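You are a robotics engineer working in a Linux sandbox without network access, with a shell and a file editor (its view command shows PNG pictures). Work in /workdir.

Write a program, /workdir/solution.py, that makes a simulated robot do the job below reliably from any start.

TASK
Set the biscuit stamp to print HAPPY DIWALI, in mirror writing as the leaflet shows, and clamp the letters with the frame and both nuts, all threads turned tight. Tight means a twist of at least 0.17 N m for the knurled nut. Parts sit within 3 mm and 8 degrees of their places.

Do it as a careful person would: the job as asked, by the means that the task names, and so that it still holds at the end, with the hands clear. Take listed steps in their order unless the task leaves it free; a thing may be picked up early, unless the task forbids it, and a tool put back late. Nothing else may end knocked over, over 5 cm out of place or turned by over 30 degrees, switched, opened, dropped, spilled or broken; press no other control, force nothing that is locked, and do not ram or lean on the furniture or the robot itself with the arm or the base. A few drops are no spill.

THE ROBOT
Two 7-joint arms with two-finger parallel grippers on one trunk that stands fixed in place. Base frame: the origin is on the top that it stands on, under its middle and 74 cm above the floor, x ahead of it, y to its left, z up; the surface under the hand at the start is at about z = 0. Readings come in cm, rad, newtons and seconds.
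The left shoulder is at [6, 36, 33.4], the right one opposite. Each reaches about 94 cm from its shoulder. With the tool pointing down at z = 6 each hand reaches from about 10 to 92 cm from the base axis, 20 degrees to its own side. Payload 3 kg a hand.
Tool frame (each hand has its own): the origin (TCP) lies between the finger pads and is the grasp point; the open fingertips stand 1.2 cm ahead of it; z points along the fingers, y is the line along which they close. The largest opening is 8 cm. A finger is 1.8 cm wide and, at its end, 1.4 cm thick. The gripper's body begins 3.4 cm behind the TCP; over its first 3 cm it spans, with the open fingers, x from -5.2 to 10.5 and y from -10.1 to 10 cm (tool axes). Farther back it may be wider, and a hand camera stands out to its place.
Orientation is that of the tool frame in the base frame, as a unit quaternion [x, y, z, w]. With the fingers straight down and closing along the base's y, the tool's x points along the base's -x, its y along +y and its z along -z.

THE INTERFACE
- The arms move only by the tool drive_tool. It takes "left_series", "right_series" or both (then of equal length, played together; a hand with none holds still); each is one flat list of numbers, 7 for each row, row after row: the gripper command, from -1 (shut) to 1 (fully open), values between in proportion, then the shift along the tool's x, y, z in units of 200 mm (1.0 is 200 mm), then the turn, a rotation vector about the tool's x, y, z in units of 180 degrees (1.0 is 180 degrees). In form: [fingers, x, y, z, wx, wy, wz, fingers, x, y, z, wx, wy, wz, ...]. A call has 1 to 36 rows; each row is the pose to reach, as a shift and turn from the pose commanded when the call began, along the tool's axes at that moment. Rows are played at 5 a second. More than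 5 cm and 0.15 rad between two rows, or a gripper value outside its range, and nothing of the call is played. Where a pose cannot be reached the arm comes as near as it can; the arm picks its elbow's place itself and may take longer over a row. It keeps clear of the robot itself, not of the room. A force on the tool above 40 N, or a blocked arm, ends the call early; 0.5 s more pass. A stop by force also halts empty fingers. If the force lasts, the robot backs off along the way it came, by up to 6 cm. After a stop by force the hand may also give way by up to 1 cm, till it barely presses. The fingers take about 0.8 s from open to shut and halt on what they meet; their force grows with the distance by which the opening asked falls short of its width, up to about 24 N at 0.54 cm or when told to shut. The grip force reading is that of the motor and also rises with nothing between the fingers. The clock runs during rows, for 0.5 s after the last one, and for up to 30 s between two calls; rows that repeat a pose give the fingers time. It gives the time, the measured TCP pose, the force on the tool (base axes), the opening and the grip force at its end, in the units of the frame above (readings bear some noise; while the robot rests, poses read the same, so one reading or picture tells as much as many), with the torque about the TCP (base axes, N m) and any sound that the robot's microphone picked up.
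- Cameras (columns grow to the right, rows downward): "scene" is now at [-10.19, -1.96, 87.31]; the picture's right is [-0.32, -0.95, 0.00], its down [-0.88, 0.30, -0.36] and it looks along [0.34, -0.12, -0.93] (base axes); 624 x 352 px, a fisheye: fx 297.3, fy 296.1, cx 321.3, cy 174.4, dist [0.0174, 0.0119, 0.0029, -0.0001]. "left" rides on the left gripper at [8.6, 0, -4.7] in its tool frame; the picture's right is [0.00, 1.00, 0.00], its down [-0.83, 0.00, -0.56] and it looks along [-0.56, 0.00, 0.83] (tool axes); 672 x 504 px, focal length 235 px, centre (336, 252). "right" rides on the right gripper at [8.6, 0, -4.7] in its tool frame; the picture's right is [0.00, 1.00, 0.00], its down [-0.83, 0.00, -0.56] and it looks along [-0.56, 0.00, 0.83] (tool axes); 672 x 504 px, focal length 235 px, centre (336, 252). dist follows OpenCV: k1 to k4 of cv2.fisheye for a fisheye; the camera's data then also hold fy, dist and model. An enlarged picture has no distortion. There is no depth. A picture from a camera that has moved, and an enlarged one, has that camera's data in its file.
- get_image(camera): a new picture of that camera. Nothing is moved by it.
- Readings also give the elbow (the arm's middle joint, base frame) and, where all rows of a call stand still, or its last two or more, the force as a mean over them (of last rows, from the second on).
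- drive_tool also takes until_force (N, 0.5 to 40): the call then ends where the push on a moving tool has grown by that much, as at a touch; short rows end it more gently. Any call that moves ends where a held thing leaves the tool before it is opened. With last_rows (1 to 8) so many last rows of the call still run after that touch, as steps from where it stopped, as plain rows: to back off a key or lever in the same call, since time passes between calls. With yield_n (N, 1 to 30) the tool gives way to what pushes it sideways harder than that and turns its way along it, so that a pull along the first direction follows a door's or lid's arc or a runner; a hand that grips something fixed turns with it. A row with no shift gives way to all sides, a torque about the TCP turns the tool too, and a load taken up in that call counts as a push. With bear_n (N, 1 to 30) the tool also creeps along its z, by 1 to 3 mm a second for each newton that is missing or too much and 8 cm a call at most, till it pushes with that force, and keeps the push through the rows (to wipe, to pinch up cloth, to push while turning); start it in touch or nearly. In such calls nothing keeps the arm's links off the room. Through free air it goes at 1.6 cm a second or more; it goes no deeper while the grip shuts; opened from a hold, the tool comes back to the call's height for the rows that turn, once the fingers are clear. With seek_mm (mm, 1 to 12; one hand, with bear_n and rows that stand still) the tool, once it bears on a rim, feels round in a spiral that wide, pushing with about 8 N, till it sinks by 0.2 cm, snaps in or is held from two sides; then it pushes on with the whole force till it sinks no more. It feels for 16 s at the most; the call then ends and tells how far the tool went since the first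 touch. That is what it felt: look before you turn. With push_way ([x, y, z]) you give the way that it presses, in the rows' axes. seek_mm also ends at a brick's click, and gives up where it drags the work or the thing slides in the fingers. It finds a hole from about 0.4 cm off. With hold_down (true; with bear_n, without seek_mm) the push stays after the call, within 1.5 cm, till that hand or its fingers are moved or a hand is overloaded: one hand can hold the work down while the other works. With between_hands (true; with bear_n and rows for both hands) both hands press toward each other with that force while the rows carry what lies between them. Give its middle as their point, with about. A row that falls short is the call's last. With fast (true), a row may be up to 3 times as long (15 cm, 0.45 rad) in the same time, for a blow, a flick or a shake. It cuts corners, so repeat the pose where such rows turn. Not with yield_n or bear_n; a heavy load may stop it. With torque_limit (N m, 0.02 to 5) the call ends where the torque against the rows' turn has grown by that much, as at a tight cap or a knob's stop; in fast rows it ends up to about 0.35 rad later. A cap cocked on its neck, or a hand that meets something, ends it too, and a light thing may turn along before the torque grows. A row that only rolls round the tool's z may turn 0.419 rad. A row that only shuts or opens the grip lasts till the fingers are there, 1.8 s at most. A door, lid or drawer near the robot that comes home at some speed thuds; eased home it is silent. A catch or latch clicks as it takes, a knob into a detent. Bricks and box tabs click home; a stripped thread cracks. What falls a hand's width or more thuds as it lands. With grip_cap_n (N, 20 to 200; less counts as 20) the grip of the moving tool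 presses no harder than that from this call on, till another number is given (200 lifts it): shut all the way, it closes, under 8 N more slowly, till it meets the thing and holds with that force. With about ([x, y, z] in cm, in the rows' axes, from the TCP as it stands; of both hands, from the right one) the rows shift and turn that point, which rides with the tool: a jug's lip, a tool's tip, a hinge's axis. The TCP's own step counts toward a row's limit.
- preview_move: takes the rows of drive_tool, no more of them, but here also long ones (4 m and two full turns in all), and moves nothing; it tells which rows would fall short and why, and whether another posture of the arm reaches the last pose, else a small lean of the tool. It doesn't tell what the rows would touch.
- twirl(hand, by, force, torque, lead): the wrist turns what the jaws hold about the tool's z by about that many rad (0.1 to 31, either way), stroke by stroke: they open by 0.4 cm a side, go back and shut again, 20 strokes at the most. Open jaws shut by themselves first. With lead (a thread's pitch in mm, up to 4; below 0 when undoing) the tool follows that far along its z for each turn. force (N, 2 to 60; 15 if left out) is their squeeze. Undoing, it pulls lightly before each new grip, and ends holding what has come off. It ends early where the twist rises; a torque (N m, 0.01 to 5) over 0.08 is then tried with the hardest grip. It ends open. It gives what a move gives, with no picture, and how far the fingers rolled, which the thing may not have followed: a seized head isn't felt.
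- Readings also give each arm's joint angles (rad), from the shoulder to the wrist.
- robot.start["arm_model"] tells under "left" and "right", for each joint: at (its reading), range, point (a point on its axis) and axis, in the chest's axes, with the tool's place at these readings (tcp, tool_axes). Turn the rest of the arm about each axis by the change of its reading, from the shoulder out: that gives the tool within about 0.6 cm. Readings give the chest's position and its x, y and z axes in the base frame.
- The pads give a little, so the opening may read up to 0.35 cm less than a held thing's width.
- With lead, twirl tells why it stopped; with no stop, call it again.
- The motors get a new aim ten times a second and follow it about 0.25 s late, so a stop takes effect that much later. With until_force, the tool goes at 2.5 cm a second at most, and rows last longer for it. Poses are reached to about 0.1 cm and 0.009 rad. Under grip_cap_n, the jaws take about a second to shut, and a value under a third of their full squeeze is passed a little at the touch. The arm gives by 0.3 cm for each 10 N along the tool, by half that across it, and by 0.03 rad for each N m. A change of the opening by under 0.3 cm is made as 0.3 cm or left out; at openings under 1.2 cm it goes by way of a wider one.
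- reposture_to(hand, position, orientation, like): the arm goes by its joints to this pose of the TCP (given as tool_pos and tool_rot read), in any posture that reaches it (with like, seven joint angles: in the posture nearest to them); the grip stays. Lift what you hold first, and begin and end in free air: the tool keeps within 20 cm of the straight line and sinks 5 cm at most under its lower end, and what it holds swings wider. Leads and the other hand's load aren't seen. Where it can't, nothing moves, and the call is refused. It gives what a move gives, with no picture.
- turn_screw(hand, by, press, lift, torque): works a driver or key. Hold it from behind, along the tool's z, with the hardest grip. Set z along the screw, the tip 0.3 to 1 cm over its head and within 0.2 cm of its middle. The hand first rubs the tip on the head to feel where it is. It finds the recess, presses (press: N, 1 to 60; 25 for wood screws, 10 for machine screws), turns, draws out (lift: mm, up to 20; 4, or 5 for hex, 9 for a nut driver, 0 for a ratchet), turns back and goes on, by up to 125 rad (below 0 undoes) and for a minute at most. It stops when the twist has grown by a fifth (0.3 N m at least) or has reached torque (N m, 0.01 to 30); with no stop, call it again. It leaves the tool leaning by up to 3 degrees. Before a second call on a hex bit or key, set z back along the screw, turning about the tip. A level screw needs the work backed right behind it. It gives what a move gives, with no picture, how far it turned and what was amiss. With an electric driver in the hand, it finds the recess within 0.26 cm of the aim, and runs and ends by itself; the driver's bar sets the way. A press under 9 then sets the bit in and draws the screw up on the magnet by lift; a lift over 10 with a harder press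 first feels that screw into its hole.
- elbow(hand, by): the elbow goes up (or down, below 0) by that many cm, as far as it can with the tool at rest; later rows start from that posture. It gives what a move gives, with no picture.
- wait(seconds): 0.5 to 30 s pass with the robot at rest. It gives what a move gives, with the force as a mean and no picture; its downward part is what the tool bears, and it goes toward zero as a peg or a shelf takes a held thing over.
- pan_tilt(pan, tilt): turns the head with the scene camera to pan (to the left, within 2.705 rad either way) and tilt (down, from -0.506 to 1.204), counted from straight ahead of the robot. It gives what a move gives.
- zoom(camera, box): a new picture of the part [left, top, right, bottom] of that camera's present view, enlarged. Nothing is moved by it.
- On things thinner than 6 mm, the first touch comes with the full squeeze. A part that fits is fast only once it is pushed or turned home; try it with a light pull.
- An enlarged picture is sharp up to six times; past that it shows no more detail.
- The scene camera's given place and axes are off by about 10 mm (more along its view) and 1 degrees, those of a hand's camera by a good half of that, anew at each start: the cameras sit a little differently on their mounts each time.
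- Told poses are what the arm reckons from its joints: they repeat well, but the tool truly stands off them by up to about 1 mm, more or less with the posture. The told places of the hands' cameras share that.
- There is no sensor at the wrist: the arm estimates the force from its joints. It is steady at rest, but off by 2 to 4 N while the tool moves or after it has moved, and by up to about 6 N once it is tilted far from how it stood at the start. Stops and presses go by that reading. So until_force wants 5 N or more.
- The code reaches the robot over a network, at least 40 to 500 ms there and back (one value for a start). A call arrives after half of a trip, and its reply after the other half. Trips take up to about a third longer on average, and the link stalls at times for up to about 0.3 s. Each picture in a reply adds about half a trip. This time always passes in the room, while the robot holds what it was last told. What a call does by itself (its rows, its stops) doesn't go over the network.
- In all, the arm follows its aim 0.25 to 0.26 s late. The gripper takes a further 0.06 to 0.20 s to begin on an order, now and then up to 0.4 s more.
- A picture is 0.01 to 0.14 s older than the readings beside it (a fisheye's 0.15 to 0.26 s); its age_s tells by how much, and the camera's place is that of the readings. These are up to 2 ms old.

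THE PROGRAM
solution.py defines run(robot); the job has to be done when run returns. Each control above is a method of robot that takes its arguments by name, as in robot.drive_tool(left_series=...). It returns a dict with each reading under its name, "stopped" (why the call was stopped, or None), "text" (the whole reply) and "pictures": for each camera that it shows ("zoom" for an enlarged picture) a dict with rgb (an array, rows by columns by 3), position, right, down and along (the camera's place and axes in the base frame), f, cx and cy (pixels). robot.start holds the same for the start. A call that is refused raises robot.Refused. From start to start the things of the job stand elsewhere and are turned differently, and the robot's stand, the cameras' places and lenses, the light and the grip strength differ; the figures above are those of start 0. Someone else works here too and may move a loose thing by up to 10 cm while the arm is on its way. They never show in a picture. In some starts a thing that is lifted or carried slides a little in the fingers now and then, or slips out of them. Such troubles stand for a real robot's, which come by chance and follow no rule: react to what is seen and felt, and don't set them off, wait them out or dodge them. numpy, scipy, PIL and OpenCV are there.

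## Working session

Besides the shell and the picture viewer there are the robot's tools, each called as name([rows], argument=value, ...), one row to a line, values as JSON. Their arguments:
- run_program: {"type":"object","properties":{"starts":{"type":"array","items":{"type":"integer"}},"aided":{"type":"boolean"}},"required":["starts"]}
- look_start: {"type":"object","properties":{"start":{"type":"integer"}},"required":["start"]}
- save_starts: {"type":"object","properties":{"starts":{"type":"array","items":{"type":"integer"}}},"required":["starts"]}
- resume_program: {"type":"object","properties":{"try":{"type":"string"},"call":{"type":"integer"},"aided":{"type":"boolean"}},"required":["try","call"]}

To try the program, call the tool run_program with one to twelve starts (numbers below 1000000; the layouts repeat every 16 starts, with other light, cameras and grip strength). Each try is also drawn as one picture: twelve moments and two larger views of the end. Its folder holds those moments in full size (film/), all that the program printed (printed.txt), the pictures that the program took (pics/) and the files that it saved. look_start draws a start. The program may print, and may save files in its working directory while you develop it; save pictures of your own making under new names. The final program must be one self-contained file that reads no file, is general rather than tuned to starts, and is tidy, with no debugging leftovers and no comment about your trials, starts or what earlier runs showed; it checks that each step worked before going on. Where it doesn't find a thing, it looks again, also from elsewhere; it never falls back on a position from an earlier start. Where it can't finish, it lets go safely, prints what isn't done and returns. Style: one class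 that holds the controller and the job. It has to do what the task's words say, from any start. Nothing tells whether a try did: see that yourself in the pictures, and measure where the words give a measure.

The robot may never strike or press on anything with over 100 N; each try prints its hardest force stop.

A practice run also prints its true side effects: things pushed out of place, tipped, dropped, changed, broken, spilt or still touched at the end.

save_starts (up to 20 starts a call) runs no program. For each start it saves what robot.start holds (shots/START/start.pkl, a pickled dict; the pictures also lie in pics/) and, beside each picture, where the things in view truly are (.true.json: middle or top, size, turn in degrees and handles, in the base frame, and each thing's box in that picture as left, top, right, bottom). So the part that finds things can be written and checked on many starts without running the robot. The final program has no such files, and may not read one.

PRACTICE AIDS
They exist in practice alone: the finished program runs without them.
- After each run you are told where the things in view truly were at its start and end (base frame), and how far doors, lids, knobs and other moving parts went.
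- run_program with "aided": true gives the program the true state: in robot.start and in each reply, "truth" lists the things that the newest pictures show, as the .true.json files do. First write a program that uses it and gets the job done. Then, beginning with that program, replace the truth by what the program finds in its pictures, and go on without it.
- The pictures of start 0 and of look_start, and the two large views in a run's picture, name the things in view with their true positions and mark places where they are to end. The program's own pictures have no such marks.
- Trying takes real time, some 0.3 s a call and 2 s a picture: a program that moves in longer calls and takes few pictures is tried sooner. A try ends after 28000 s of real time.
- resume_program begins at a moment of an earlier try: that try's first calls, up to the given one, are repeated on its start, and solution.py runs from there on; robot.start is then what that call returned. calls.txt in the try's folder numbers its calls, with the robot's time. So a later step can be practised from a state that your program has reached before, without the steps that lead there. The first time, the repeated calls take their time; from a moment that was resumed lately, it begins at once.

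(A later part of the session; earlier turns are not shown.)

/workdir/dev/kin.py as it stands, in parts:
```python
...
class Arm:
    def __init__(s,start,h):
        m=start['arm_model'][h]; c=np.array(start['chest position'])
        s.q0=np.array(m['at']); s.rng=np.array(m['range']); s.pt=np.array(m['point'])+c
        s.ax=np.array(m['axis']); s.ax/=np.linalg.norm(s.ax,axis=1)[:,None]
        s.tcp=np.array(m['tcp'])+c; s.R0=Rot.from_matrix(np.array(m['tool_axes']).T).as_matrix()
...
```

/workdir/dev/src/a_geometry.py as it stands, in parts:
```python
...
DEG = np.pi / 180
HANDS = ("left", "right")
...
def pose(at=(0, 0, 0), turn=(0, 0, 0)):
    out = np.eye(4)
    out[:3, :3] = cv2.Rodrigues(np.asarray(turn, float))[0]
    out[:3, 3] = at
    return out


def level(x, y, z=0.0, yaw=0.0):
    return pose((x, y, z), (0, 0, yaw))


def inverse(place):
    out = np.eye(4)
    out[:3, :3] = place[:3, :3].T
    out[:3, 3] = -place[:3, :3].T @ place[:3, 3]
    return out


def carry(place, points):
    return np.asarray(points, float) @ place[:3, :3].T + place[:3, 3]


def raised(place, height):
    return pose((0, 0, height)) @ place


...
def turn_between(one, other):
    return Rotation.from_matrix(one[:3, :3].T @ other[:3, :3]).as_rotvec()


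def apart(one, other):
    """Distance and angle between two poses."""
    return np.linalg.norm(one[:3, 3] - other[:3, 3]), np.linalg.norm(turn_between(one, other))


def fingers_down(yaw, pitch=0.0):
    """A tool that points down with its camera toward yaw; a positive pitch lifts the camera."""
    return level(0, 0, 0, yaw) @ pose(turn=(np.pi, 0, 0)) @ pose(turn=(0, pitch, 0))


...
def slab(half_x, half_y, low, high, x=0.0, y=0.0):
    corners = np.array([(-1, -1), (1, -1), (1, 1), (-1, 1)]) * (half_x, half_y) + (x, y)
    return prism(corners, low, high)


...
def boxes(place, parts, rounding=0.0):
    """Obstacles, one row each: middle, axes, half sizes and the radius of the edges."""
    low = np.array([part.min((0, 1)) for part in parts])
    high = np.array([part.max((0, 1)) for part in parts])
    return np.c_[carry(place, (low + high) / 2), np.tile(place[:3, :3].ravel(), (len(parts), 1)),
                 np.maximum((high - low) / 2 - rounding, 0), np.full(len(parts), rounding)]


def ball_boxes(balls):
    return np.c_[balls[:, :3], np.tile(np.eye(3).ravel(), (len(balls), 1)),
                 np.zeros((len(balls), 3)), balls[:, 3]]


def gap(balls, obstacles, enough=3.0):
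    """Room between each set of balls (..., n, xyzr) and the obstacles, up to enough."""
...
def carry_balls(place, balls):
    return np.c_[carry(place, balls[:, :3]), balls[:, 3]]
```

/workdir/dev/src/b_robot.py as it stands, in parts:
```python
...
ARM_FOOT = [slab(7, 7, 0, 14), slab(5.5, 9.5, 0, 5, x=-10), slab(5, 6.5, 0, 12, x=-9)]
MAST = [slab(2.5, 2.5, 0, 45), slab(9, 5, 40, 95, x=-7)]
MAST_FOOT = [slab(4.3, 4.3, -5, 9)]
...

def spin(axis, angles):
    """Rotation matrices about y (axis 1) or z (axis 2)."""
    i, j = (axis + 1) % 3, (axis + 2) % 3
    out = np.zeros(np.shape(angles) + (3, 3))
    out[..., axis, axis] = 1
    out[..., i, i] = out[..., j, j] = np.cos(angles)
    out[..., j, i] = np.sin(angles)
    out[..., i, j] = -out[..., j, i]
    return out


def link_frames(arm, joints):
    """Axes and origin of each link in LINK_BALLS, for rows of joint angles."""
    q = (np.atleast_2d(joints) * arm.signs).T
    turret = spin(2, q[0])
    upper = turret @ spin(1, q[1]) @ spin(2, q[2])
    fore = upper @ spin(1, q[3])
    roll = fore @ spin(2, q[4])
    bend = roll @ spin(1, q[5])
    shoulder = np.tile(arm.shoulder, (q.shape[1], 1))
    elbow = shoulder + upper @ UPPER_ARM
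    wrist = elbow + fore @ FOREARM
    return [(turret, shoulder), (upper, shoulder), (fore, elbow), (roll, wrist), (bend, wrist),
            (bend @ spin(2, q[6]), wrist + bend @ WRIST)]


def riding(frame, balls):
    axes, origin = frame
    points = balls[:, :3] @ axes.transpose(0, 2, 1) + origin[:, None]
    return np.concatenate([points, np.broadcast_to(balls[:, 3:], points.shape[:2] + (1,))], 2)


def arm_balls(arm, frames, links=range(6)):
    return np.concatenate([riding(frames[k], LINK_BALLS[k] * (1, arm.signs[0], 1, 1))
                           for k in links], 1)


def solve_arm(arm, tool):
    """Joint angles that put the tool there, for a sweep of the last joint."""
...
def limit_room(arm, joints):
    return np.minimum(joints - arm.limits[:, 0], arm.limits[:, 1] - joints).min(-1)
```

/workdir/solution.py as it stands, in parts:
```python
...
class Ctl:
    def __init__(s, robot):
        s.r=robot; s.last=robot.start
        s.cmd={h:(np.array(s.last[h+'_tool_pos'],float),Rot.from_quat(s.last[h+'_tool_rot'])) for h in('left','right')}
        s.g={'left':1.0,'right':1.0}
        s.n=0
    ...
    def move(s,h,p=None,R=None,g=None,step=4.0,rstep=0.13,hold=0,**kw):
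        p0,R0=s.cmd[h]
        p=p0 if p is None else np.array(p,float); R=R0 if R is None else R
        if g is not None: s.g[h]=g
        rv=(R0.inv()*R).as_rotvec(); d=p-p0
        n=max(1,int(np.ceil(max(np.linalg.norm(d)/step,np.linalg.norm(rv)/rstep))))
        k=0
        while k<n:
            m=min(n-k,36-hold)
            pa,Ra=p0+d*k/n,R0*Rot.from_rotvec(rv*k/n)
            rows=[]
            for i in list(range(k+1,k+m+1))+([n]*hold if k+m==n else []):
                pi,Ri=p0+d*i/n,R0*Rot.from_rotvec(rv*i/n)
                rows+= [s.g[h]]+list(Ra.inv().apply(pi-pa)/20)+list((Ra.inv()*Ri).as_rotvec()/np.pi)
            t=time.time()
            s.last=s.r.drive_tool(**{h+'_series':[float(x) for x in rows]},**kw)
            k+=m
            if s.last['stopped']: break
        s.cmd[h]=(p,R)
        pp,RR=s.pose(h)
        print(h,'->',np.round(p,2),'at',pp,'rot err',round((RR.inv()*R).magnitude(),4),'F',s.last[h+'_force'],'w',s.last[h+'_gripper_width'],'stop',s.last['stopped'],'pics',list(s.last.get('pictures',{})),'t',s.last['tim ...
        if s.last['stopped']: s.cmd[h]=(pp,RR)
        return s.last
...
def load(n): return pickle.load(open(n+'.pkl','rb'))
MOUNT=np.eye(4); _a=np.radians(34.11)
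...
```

View /tmp/a.png

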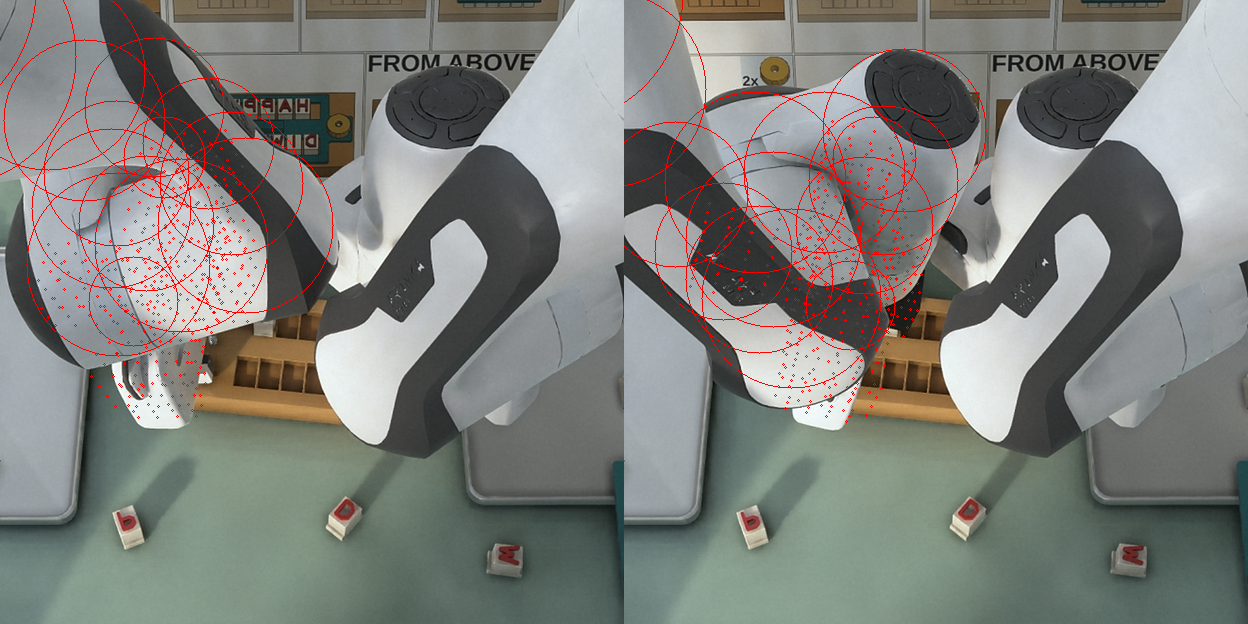

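```bash
cd /workdir; python - <<'E'
s=open('dev/src/b_robot.py').read()
s=s.replace('''def spin(axis''','''def rough_hand_balls(opening):
    y = opening / 2
    return np.array([(0, k * 3.5, -6.8, 3.7) for k in range(-2, 3)] + [
        (5.5, 0, -5.5, 2.8), (8.4, 0, -5.5, 3.0), (-3.5, 0, -6.5, 2.5), (0, y + 0.7, 0.1, 1.4),
        (0, -y - 0.7, 0.1, 1.4), (0, y + 1.5, -2.3, 1.3), (0, -y - 1.5, -2.3, 1.3)])


def spin(axis''')
s+='''
def tool_of(arm, joints):
    axes, origin = link_frames(arm, joints)[-1]
    out = pose(origin[0])
    out[:3, :3] = axes[0]
    return out


def awkwardness(arm, joints):
    """Low for a posture with the elbow up and every joint well inside its range."""
    tight = np.maximum(0.35 - limit_room(arm, joints), 0)
    return 0.25 * (joints[..., 2] ** 2 + joints[..., 4] ** 2) + 25 * tight ** 2

'''
open('dev/src/b_robot.py','w').write(s)
E
cat > dev/src/e_motion.py <<'E'

class Stamper:
    """The controller and the job. A step that goes wrong raises RuntimeError."""

    def __init__(self, robot):
        self.robot = robot
        self.readings = robot.start
        self.arms = []
        for name in HANDS:
            model = robot.start["arm_model"][name]
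            arm = Record(name=name, limits=np.array(model["range"]), load=None, opening=8.0,
                         shoulder=np.add(model["point"][1], robot.start["chest position"]),
                         signs=np.resize([np.sign(model["axis"][0][2]), 1], 7), parked=False)
            arm.aim = self.tool(arm)
            self.arms.append(arm)
        self.mounts = {name: np.eye(4) for name in (*HANDS, "scene")}
        self.whites = {}
        self.block = self.leaflet = None
        self.trays, self.things, self.seated, self.tight = [], [], {}, set()
        self.walls = np.array([[0, -52], [68, 60]], float)
        self.clutter = np.zeros((0, 16))

    # ------------------------------------------------------------ readings

    def read(self, arm, what):
        return np.array(self.readings[f"{arm.name}_{what}"], float)

    def tool(self, arm):
        return pose(self.read(arm, "tool_pos"),
                    Rotation.from_quat(self.read(arm, "tool_rot")).as_rotvec())

    def joints(self, arm):
        return self.read(arm, "joint angles")

    def width(self, arm):
        return float(self.read(arm, "gripper_width"))

    def other(self, arm):
        return self.arms[arm is self.arms[0]]

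    # ------------------------------------------------------------ short moves

    def drive(self, arm, rows, **options):
        """Plays (opening, pose) rows and tells whether the call was stopped."""
        series = []
        for opening, goal in rows:
            series += [opening / 4 - 1, *(inverse(arm.aim) @ goal)[:3, 3] / 20,
                       *turn_between(arm.aim, goal) / np.pi]
        self.readings = self.robot.drive_tool(
            **{f"{arm.name}_series": [float(value) for value in series]}, **options)
        arm.opening, arm.aim = rows[-1]
        arm.parked = False
        stopped = self.readings["stopped"]
        distance, angle = apart(arm.aim, self.tool(arm))
        if stopped or distance > 0.6 or angle > 0.05:
            arm.aim = self.tool(arm)
            if not stopped:
                raise RuntimeError(f"the {arm.name} hand fell short of its aim")
        if arm.load and self.width(arm) < 0.3:
            self.lose(arm)
        return bool(stopped)

    def line(self, arm, goal, opening, step):
        distance, angle = apart(arm.aim, goal)
        count = int(min(max(distance / step, angle / 0.1), 32)) + 1
        shift, turn = goal[:3, 3] - arm.aim[:3, 3], turn_between(arm.aim, goal)
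        opening = arm.opening if opening is None else opening
        return [(opening, pose(shift * k / count) @ arm.aim @ pose(turn=turn * k / count))
                for k in range(1, count + 1)]

    def move(self, arm, goal, opening=None, step=1.5, rest=1):
        rows = self.line(arm, goal, opening, step)
        if self.drive(arm, rows + rows[-1:] * rest):
            raise RuntimeError(f"the {arm.name} hand was stopped: {self.readings['stopped']}")

    def feel(self, arm, goal, step=0.45, force=7.0):
        """Goes toward the goal and tells whether it touched something on the way."""
        return self.drive(arm, self.line(arm, goal, None, step), until_force=force)

    def set_fingers(self, arm, opening):
        self.drive(arm, [(opening, arm.aim)])

    def true_up(self, arm, goal):
        """The aim that brings the tool to the goal, given how it now misses its aim."""
        miss = arm.aim[:3, 3] - self.tool(arm)[:3, 3]
        return pose(miss) @ goal @ pose(turn=turn_between(self.tool(arm), arm.aim))

    # ------------------------------------------------------------ obstacles

    def body_balls(self, arm, joints=None):
        frames = link_frames(arm, self.joints(arm) if joints is None else joints)
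        return np.vstack([arm_balls(arm, frames)[0],
                          riding(frames[-1], rough_hand_balls(arm.opening))[0]])

    def tall_obstacles(self):
        (_, right), (front, left) = self.walls
        found = [boxes(np.eye(4), [slab(50, 150, 0, 150, x=front + 50),
                                   slab(150, 50, 0, 150, y=right - 50),
                                   slab(150, 50, 0, 150, y=left + 50), slab(150, 150, -50, 0)]),
                 boxes(np.eye(4), MAST, 2), boxes(np.eye(4), MAST_FOOT, 4), self.clutter]
        if self.leaflet is not None:
            found += [boxes(self.leaflet @ leaf, [LEAF]) for leaf in LEAVES]
        return np.vstack(found)

    def low_obstacles(self, without=()):
        found = [boxes(level(*arm.shoulder[:2]), ARM_FOOT, 2) for arm in self.arms]
        found += [boxes(tray.place, tray.solids) for tray in self.trays]
        if self.block is not None:
            found.append(boxes(self.block, BLOCK_SOLIDS))
        for thing in self.things:
            if not any(thing is left_out for left_out in without):
                found.append(boxes(thing.place, SOLIDS[thing.kind]))
        for (kind, _), place in self.seated.items():
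            found.append(boxes(self.block @ place, SOLIDS[kind]))
        return np.vstack(found)

    def obstacles(self, without=()):
        return np.vstack([self.tall_obstacles(), self.low_obstacles(without)])

    def room_for_arm(self, arm, joints, obstacles, beside, opening=None):
        """Room around the links in each posture; with an opening, around the hand as well."""
        frames = link_frames(arm, joints)
        hand = rough_hand_balls(opening or 3.0)
        if arm.load and opening is not None:
            hand = np.vstack([hand, carry_balls(arm.load.held, OUTSIDES[arm.load.kind])])
        hand = riding(frames[-1], hand)
        links = arm_balls(arm, frames, range(1, 6))
        whole = np.concatenate([links, hand], 1)
        room = np.minimum(gap(links if opening is None else whole, obstacles),
                          gap(whole, ball_boxes(beside)))
        outer = np.concatenate([arm_balls(arm, frames, (4, 5)), hand], 1)[:, :, None]
        inner = arm_balls(arm, frames, (0, 1))[:, None]
        own = np.linalg.norm(outer[..., :3] - inner[..., :3], axis=3) - outer[..., 3] - inner[..., 3]
        return np.minimum(room, own.min((1, 2)))

    # ------------------------------------------------------------ long moves

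    def posture(self, arm, stops, obstacles, beside=None):
        """The best posture from which the tool can go through these poses, or None."""
        if beside is None:
            beside = self.body_balls(self.other(arm), self.other(arm).rest)
        chain, cost = None, 0
        for stop in stops:
            joints = solve_arm(arm, stop)
            if not len(joints):
                return None
            if chain is None:
                chain = first = joints[np.argsort(awkwardness(arm, joints))[:160:2]]
                cost = 0.08 * abs(first - self.joints(arm)).sum(1)
            else:
                roll = turn_between(tool_of(arm, chain[0]), stop)[2] * arm.signs[6]
                steps = abs(chain[:, None] + np.eye(7)[6] * roll - joints) * (0.3, 1, 0.3, 1, 1, 1, 2)
                chain = joints[steps.sum(2).argmin(1)]
                cost = cost + np.where(steps.max(2).min(1) < 0.45, 0, np.inf)
            room = self.room_for_arm(arm, chain, obstacles, beside)
            cost = cost + np.where(room > 1.0, awkwardness(arm, chain) + 0.3 * (3 - room),
                                   np.inf) / len(stops)
            if not np.isfinite(cost).any():
                return None
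        return Record(arm=arm, stops=stops, joints=first[cost.argmin()], cost=cost.min())

    def route(self, arm, goal, refused):
        """Postures to pass on the way to the goal, each leg a straight line of the joints."""
        obstacles, beside = self.obstacles(), self.body_balls(self.other(arm))
        opening = self.width(arm)

        def free(one, two):
            share = np.linspace(0, 1, 8 + int(abs(two - one).max() * 14))[:, None]
            joints = one + share * (two - one)
            room = self.room_for_arm(arm, joints, obstacles, beside, opening)
            path = link_frames(arm, joints)[-1][1]
            needed = np.minimum(np.minimum(room[0] + 8 * share, room[-1] + 8 * (1 - share)) - 0.2, 1.8)
            return ((room >= needed[:, 0]).all() and (tuple(one.round(1)), tuple(two)) not in refused
                    and np.linalg.norm(path - path[0] - share * (path[-1] - path[0]), axis=1).max() < 17
                    and path[:, 2].min() > min(path[0, 2], path[-1, 2]) - 4)

        nodes = [self.joints(arm), goal]
        if free(*nodes):
            return [goal]
        for end, shift in product(nodes[:2], ((0, 0, 5), (0, 0, 14), (-6, 0, 10), (8, 0, 8))):
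            joints = solve_arm(arm, pose(shift) @ tool_of(arm, end))
            if len(joints):
                nodes.append(joints[abs(joints - end).sum(1).argmin()])
        for x, y, yaw in product((30, 40), (8, 28), (60, 180, 300)):
            via = level(x, y * np.sign(arm.shoulder[1]), 24) @ fingers_down(yaw * DEG)
            found = self.posture(arm, [via], obstacles, beside)
            nodes += [found.joints] if found else []
        nodes = nodes[:2] + [node for node in nodes[2:] + [arm.rest]
                             if self.room_for_arm(arm, node, obstacles, beside, opening)[0] > 1]
        fringe, reached = [(0.0, 0.0, [0])], set()
        while fringe:
            fringe.sort(key=lambda entry: -entry[0])
            _, cost, path = fringe.pop()
            if path[-1] in reached or len(path) > 1 and not free(nodes[path[-2]], nodes[path[-1]]):
                continue
            if path[-1] == 1:
                return [nodes[k] for k in path[1:]]
            reached.add(path[-1])
            for k in set(range(len(nodes))) - reached:
                far = cost + 1 + abs(nodes[k] - nodes[path[-1]]).max()
                fringe.append((far + abs(nodes[k] - goal).max(), far, path + [k]))
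        raise RuntimeError(f"no free way for the {arm.name} arm")

    def swing(self, arm, goal):
        refused = set()
        while len(refused) < 6:
            for joints in self.route(arm, goal, refused):
                tool = tool_of(arm, joints)
                try:
                    self.readings = self.robot.reposture_to(
                        hand=arm.name, position=tool[:3, 3].tolist(), like=joints.tolist(),
                        orientation=Rotation.from_matrix(tool[:3, :3]).as_quat().tolist())
                except self.robot.Refused:
                    refused.add((tuple(self.joints(arm).round(1)), tuple(joints)))
                    break
                arm.aim, arm.parked = self.tool(arm) if self.readings["stopped"] else tool, False
                if arm.load and self.width(arm) < 0.3:
                    self.lose(arm)
                if self.readings["stopped"]:
                    raise RuntimeError(f"the {arm.name} arm was stopped: {self.readings['stopped']}")
            else:
                return
        raise RuntimeError(f"the {arm.name} arm can't get there")

    def park(self, arm):
        if not arm.parked:
            self.swing(arm, arm.rest)
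            arm.parked = True

    def travel(self, plan):
        """Brings the planned arm to its first stop, with the other arm out of the way."""
        self.park(self.other(plan.arm))
        self.swing(plan.arm, plan.joints)

    def rise(self):
        """Takes both hands straight up and back, before anything is known of the table."""
        for arm in self.arms:
            rest = level(40, arm.shoulder[1], 38) @ fingers_down(np.pi)
            joints = solve_arm(arm, rest)
            arm.rest = joints[awkwardness(arm, joints).argmin()]
            self.move(arm, raised(arm.aim, max(38 - arm.aim[2, 3], 0)), step=4, rest=0)
            self.move(arm, level(40, *arm.aim[1:3, 3]) @ pose(turn=turn_between(np.eye(4), arm.aim)),
                      step=4, rest=0)
        for arm in self.arms:
            self.park(arm)
E
cat > dev/exp6.py <<'E'
LEAF=slab(0.3,21,0,28.2); LEAVES=[pose((s*9.65,0,0),(0,-s*0.349,0)) for s in(-1,1)]
BLOCK_SOLIDS=[slab(8.8,4.6,0,3.7)]; SOLIDS={}; OUTSIDES={}
E
cat > dev/exp7.py <<'E'
import pickle,time
def run(robot):
    np.set_printoptions(precision=3,suppress=True,linewidth=170)
    c=Stamper(robot); c.leaflet=level(62.1,-1.2); c.block=level(38.3,-1.8,0,-np.pi/2); L,R=c.arms
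    robot.pan_tilt(pan=0,tilt=1.0); c.rise(); print('t',c.readings['time_s'])
    def save(name,o,cam): pickle.dump({'pic':o['pictures'][cam],'truth':o.get('truth'),'read':{k:v for k,v in c.readings.items() if k not in('pictures','truth')}},open(name+'.pkl','wb'))
    def go(arm,*stops):
        t=time.time(); p=c.posture(arm,list(stops),c.obstacles())
        if p is None: print('no posture'); return False
        t1=time.time(); c.travel(p); print(arm.name,'cost %.2f cpu %.2f'%(p.cost,t1-t),p.joints,c.joints(arm)-p.joints,c.readings['time_s']); return True
    def shoot(arm,P,name,z=6):
        v=carry(inverse(c.tool(arm)@MOUNT),P); u,w=336+235*v[0]/v[2],252+235*v[1]/v[2]
        save(name,robot.zoom(camera=arm.name,box=[int(u-336/z),int(w-252/z),int(u+336/z),int(w+252/z)]),'zoom')
    a=np.radians(34.25); MOUNT=np.eye(4); MOUNT[:3,:3]=np.c_[[0,1,0],[-np.cos(a),0,-np.sin(a)],[-np.sin(a),0,np.cos(a)]]; MOUNT[:3,3]=[8.6,0,-4.77]
    save('s',robot.get_image(camera='scene'),'scene')
    for n,arm,P in (('H',L,(37.4,29.3,2.6)),('A',L,(37.4,24.1,2.6)),('P',L,(30.5,22.1,2.6)),('E',L,(43.6,29.3,2.6)),('I',L,(47,28.2,2.6)),('Y',R,(36,-21.6,2.6)),('T',R,(36,-26,2.6)),('D',R,(26.2,-4.2,2.2)),('W',R,(23,-15.3,2.2)),('L',R,(25,-38,2.2))):
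        T=fingers_down((70 if arm is R else -70)*DEG,25*DEG); T[:3,3]=np.array(P)+(0,0,16)-T[:3,:3]@[8.6,0,-4.77]
        if go(arm,T): c.move(arm,arm.aim); shoot(arm,P,'L'+n,z=4)
    for k,T in enumerate((level(30,-5,25)@fingers_down(20*DEG,-25*DEG),level(25,-18,14)@fingers_down(-45*DEG,-10*DEG))):
        if go(R,T): c.move(R,R.aim); save(f'm{k}',robot.get_image(camera='right'),'right')
    go(L,level(25,20,14)@fingers_down(45*DEG,-10*DEG)); save('m2',robot.get_image(camera='left'),'left')
    L.opening=0
    for yaw,pitch in ((0,-35),(0,-45),(180,45),(180,55),(180,65)):
        for arm,xy in((L,(16,3)),(R,(16,3)),):
            yy=yaw+(90 if arm is L else -90)
            hi=level(*xy,10)@fingers_down(yy*DEG,pitch*DEG); lo=raised(hi,-9.5)
            if go(arm,hi,raised(hi,-6)):
                c.move(arm,hi,opening=0); c.feel(arm,lo,force=6); print('touch',yy,pitch,c.read(arm,'tool_pos'),c.read(arm,'torque'),c.joints(arm),c.readings['stopped']); c.move(arm,hi); break
E
cat dev/src/a_geometry.py dev/src/b_robot.py dev/exp6.py dev/src/e_motion.py dev/exp7.py > solution.py
```

```text
(no output)
```

run_program(starts=[0], aided=true)

```text
start 0: the program crashed; ended at 87 s after 46 calls; force stops 0; side effects: none; picture: runs/016_start0/film.png
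truly, at the start (base frame, cm): stamp block middle [38.3, -1.8, 1.9], turned -90.0 degrees; letter h tile middle [37.4, 29.3, 1.6], turned -90.0 degrees; letter a tile middle [49.2, 2.1, 1.2], turned -8.0 degrees; letter p tile middle [30.5, 22.1, 1.6], turned -21.0 degrees; letter y tile middle [36.0, -21.6, 1.6], turned -90.0 degrees; letter d tile middle [26.2, -4.2, 1.2], turned 49.0 degrees; letter i tile middle [47.0, 28.2, 1.6], turned 136.0 degrees; letter a tile middle [37.4, 24.1, 1.6], turned -90.0 degrees; letter l tile middle [25.0, -38.0, 1.2], turned -32.0 degrees; letter i tile middle [48.3, 7.8, 1.2], turned 30.0 degrees; teal frame middle [23.9, -27.5, 1.7], turned -1.0 degrees; knurled nut middle [44.1, -29.2, 0.9], turned -140.0 degrees; letter e tile middle [43.6, 29.3, 1.6], turned -90.0 degrees; stamp leaflet middle [62.1, -1.2, 13.3], turned -89.0 degrees; letter tray middle [37.4, 24.1, 0.7], turned -90.0 degrees; frame tray middle [38.8, -23.8, 0.8], turned -90.0 degrees
truly, at the end (base frame, cm): stamp block middle [38.3, -1.8, 1.9], turned -90.0 degrees; letter a tile middle [49.2, 2.1, 1.2], turned -8.0 degrees; letter p tile middle [30.5, 22.1, 1.6], turned -21.0 degrees; letter p tile middle [25.6, 11.0, 1.2], turned 112.0 degrees; letter y tile middle [36.0, -21.6, 1.6], turned -90.0 degrees; letter d tile middle [26.2, -4.2, 1.2], turned 49.0 degrees; letter w tile middle [23.0, -15.3, 1.2], turned 172.0 degrees; letter l tile middle [25.0, -38.0, 1.2], turned -32.0 degrees; letter i tile middle [48.3, 7.8, 1.2], turned 30.0 degrees; teal frame middle [23.9, -27.5, 1.7], turned -1.0 degrees; knurled nut middle [44.1, -29.2, 0.9], turned -140.0 degrees; knurled nut middle [35.0, -30.1, 0.9], turned -152.0 degrees; letter tray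 middle [37.4, 24.1, 0.7], turned -90.0 degrees; letter t tile middle [36.0, -26.0, 1.6], turned -90.0 degrees; frame tray middle [38.8, -23.8, 0.8], turned -90.0 degrees
 0.015  0.006 -0.005] 12.0
left cost 2.40 cpu 0.00 [-0.957  0.273  0.618  2.726 -2.165 -0.34  -2.528] [ 0.009 -0.004 -0.016  0.007  0.025 -0.006 -0.032] 18.6
no posture
left cost 1.51 cpu 0.00 [-0.122 -0.023  0.134  2.817  1.172  0.447  0.832] [-0.197 -0.001  0.194 -0.002 -0.003  0.009  0.001] 25.2
left cost 0.51 cpu 0.00 [-0.57   0.058  0.605  2.729  1.108  0.417  0.912] [ 0.034 -0.002 -0.034 -0.001 -0.014  0.     0.013] 27.6
right cost 3.19 cpu 0.00 [-0.129  0.168 -0.156  2.882 -1.696 -0.465 -2.928] [ 0.014  0.001 -0.017  0.001  0.005 -0.006 -0.011] 37.0
no posture
right cost 2.62 cpu 0.00 [ 0.761 -0.013  0.342  2.789  2.481  0.088  0.552] [ 0.11  -0.001 -0.113  0.002 -0.001  0.005 -0.004] 45.5
no posture
no posture
right cost 0.61 cpu 0.00 [ 0.825 -0.128 -0.001  2.403  0.204  1.265 -2.768] [-0.022  0.002  0.022 -0.001  0.002  0.004  0.003] 52.0
right cost 5.00 cpu 0.00 [ 0.654  0.069 -0.132  2.617 -2.785 -0.53   0.992] [-0.127 -0.003  0.134 -0.001 -0.018  0.005  0.026] 60.0
left cost 4.76 cpu 0.00 [ 0.43   0.046  0.031  2.651 -2.81  -0.525  0.952] [-0.011 -0.002  0.011  0.    -0.002  0.    -0.001] 73.3
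left cost 2.86 cpu 0.02 [-0.683  0.938  1.254  2.861 -2.419  0.448  1.152] [-0.015  0.031 -0.006  0.005  0.007  0.015 -0.038] 78.6
touch 90 -35 [16.08  3.05  1.54] [-0.24  0.11  0.13] [-0.543  1.189  0.941  2.744 -2.698  0.578  1.143] stopped in row 22 (left hand): the force on the tool changed by as much as was asked; the commanded pose now lies on the row's line, as far along as the tool got
Traceback (most recent call last):
  File "solution.py", line 534, in run
    if go(arm,hi,raised(hi,-6)):
       ~~^^^^^^^^^^^^^^^^^^^^^^
  File "solution.py", line 517, in go
    t1=time.time(); c.travel(p); print(arm.name,'cost %.2f cpu %.2f'%(p.cost,t1-t),p.joints,c.joints(arm)-p.joints,c.readings['time_s']); return True
                    ~~~~~~~~^^^
  File "solution.py", line 495, in travel
    self.swing(plan.arm, plan.joints)
    ~~~~~~~~~~^^^^^^^^^^^^^^^^^^^^^^^
  File "solution.py", line 469, in swing
    for joints in self.route(arm, goal, refused):
                  ~~~~~~~~~~^^^^^^^^^^^^^^^^^^^^
  File "solution.py", line 464, in route
    raise RuntimeError(f"no free way for the {arm.name} arm")
RuntimeError: no free way for the left arm
```

```bash
cd /workdir; ls; ls dev dev/src; wc -l dev/src/*
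```

```text
data
dev
pics
runs
shots
solution.py
start0
dev:
base.py
cal0.py
dims.py
exp1.py
exp2.py
exp3.py
exp4.py
exp5.py
exp6.py
exp7.py
kin.py
mont.py
ortho.py
src
vis.py

dev/src:
a_geometry.py
b_robot.py
e_motion.py
  126 dev/src/a_geometry.py
  134 dev/src/b_robot.py
  245 dev/src/e_motion.py
  505 total
```

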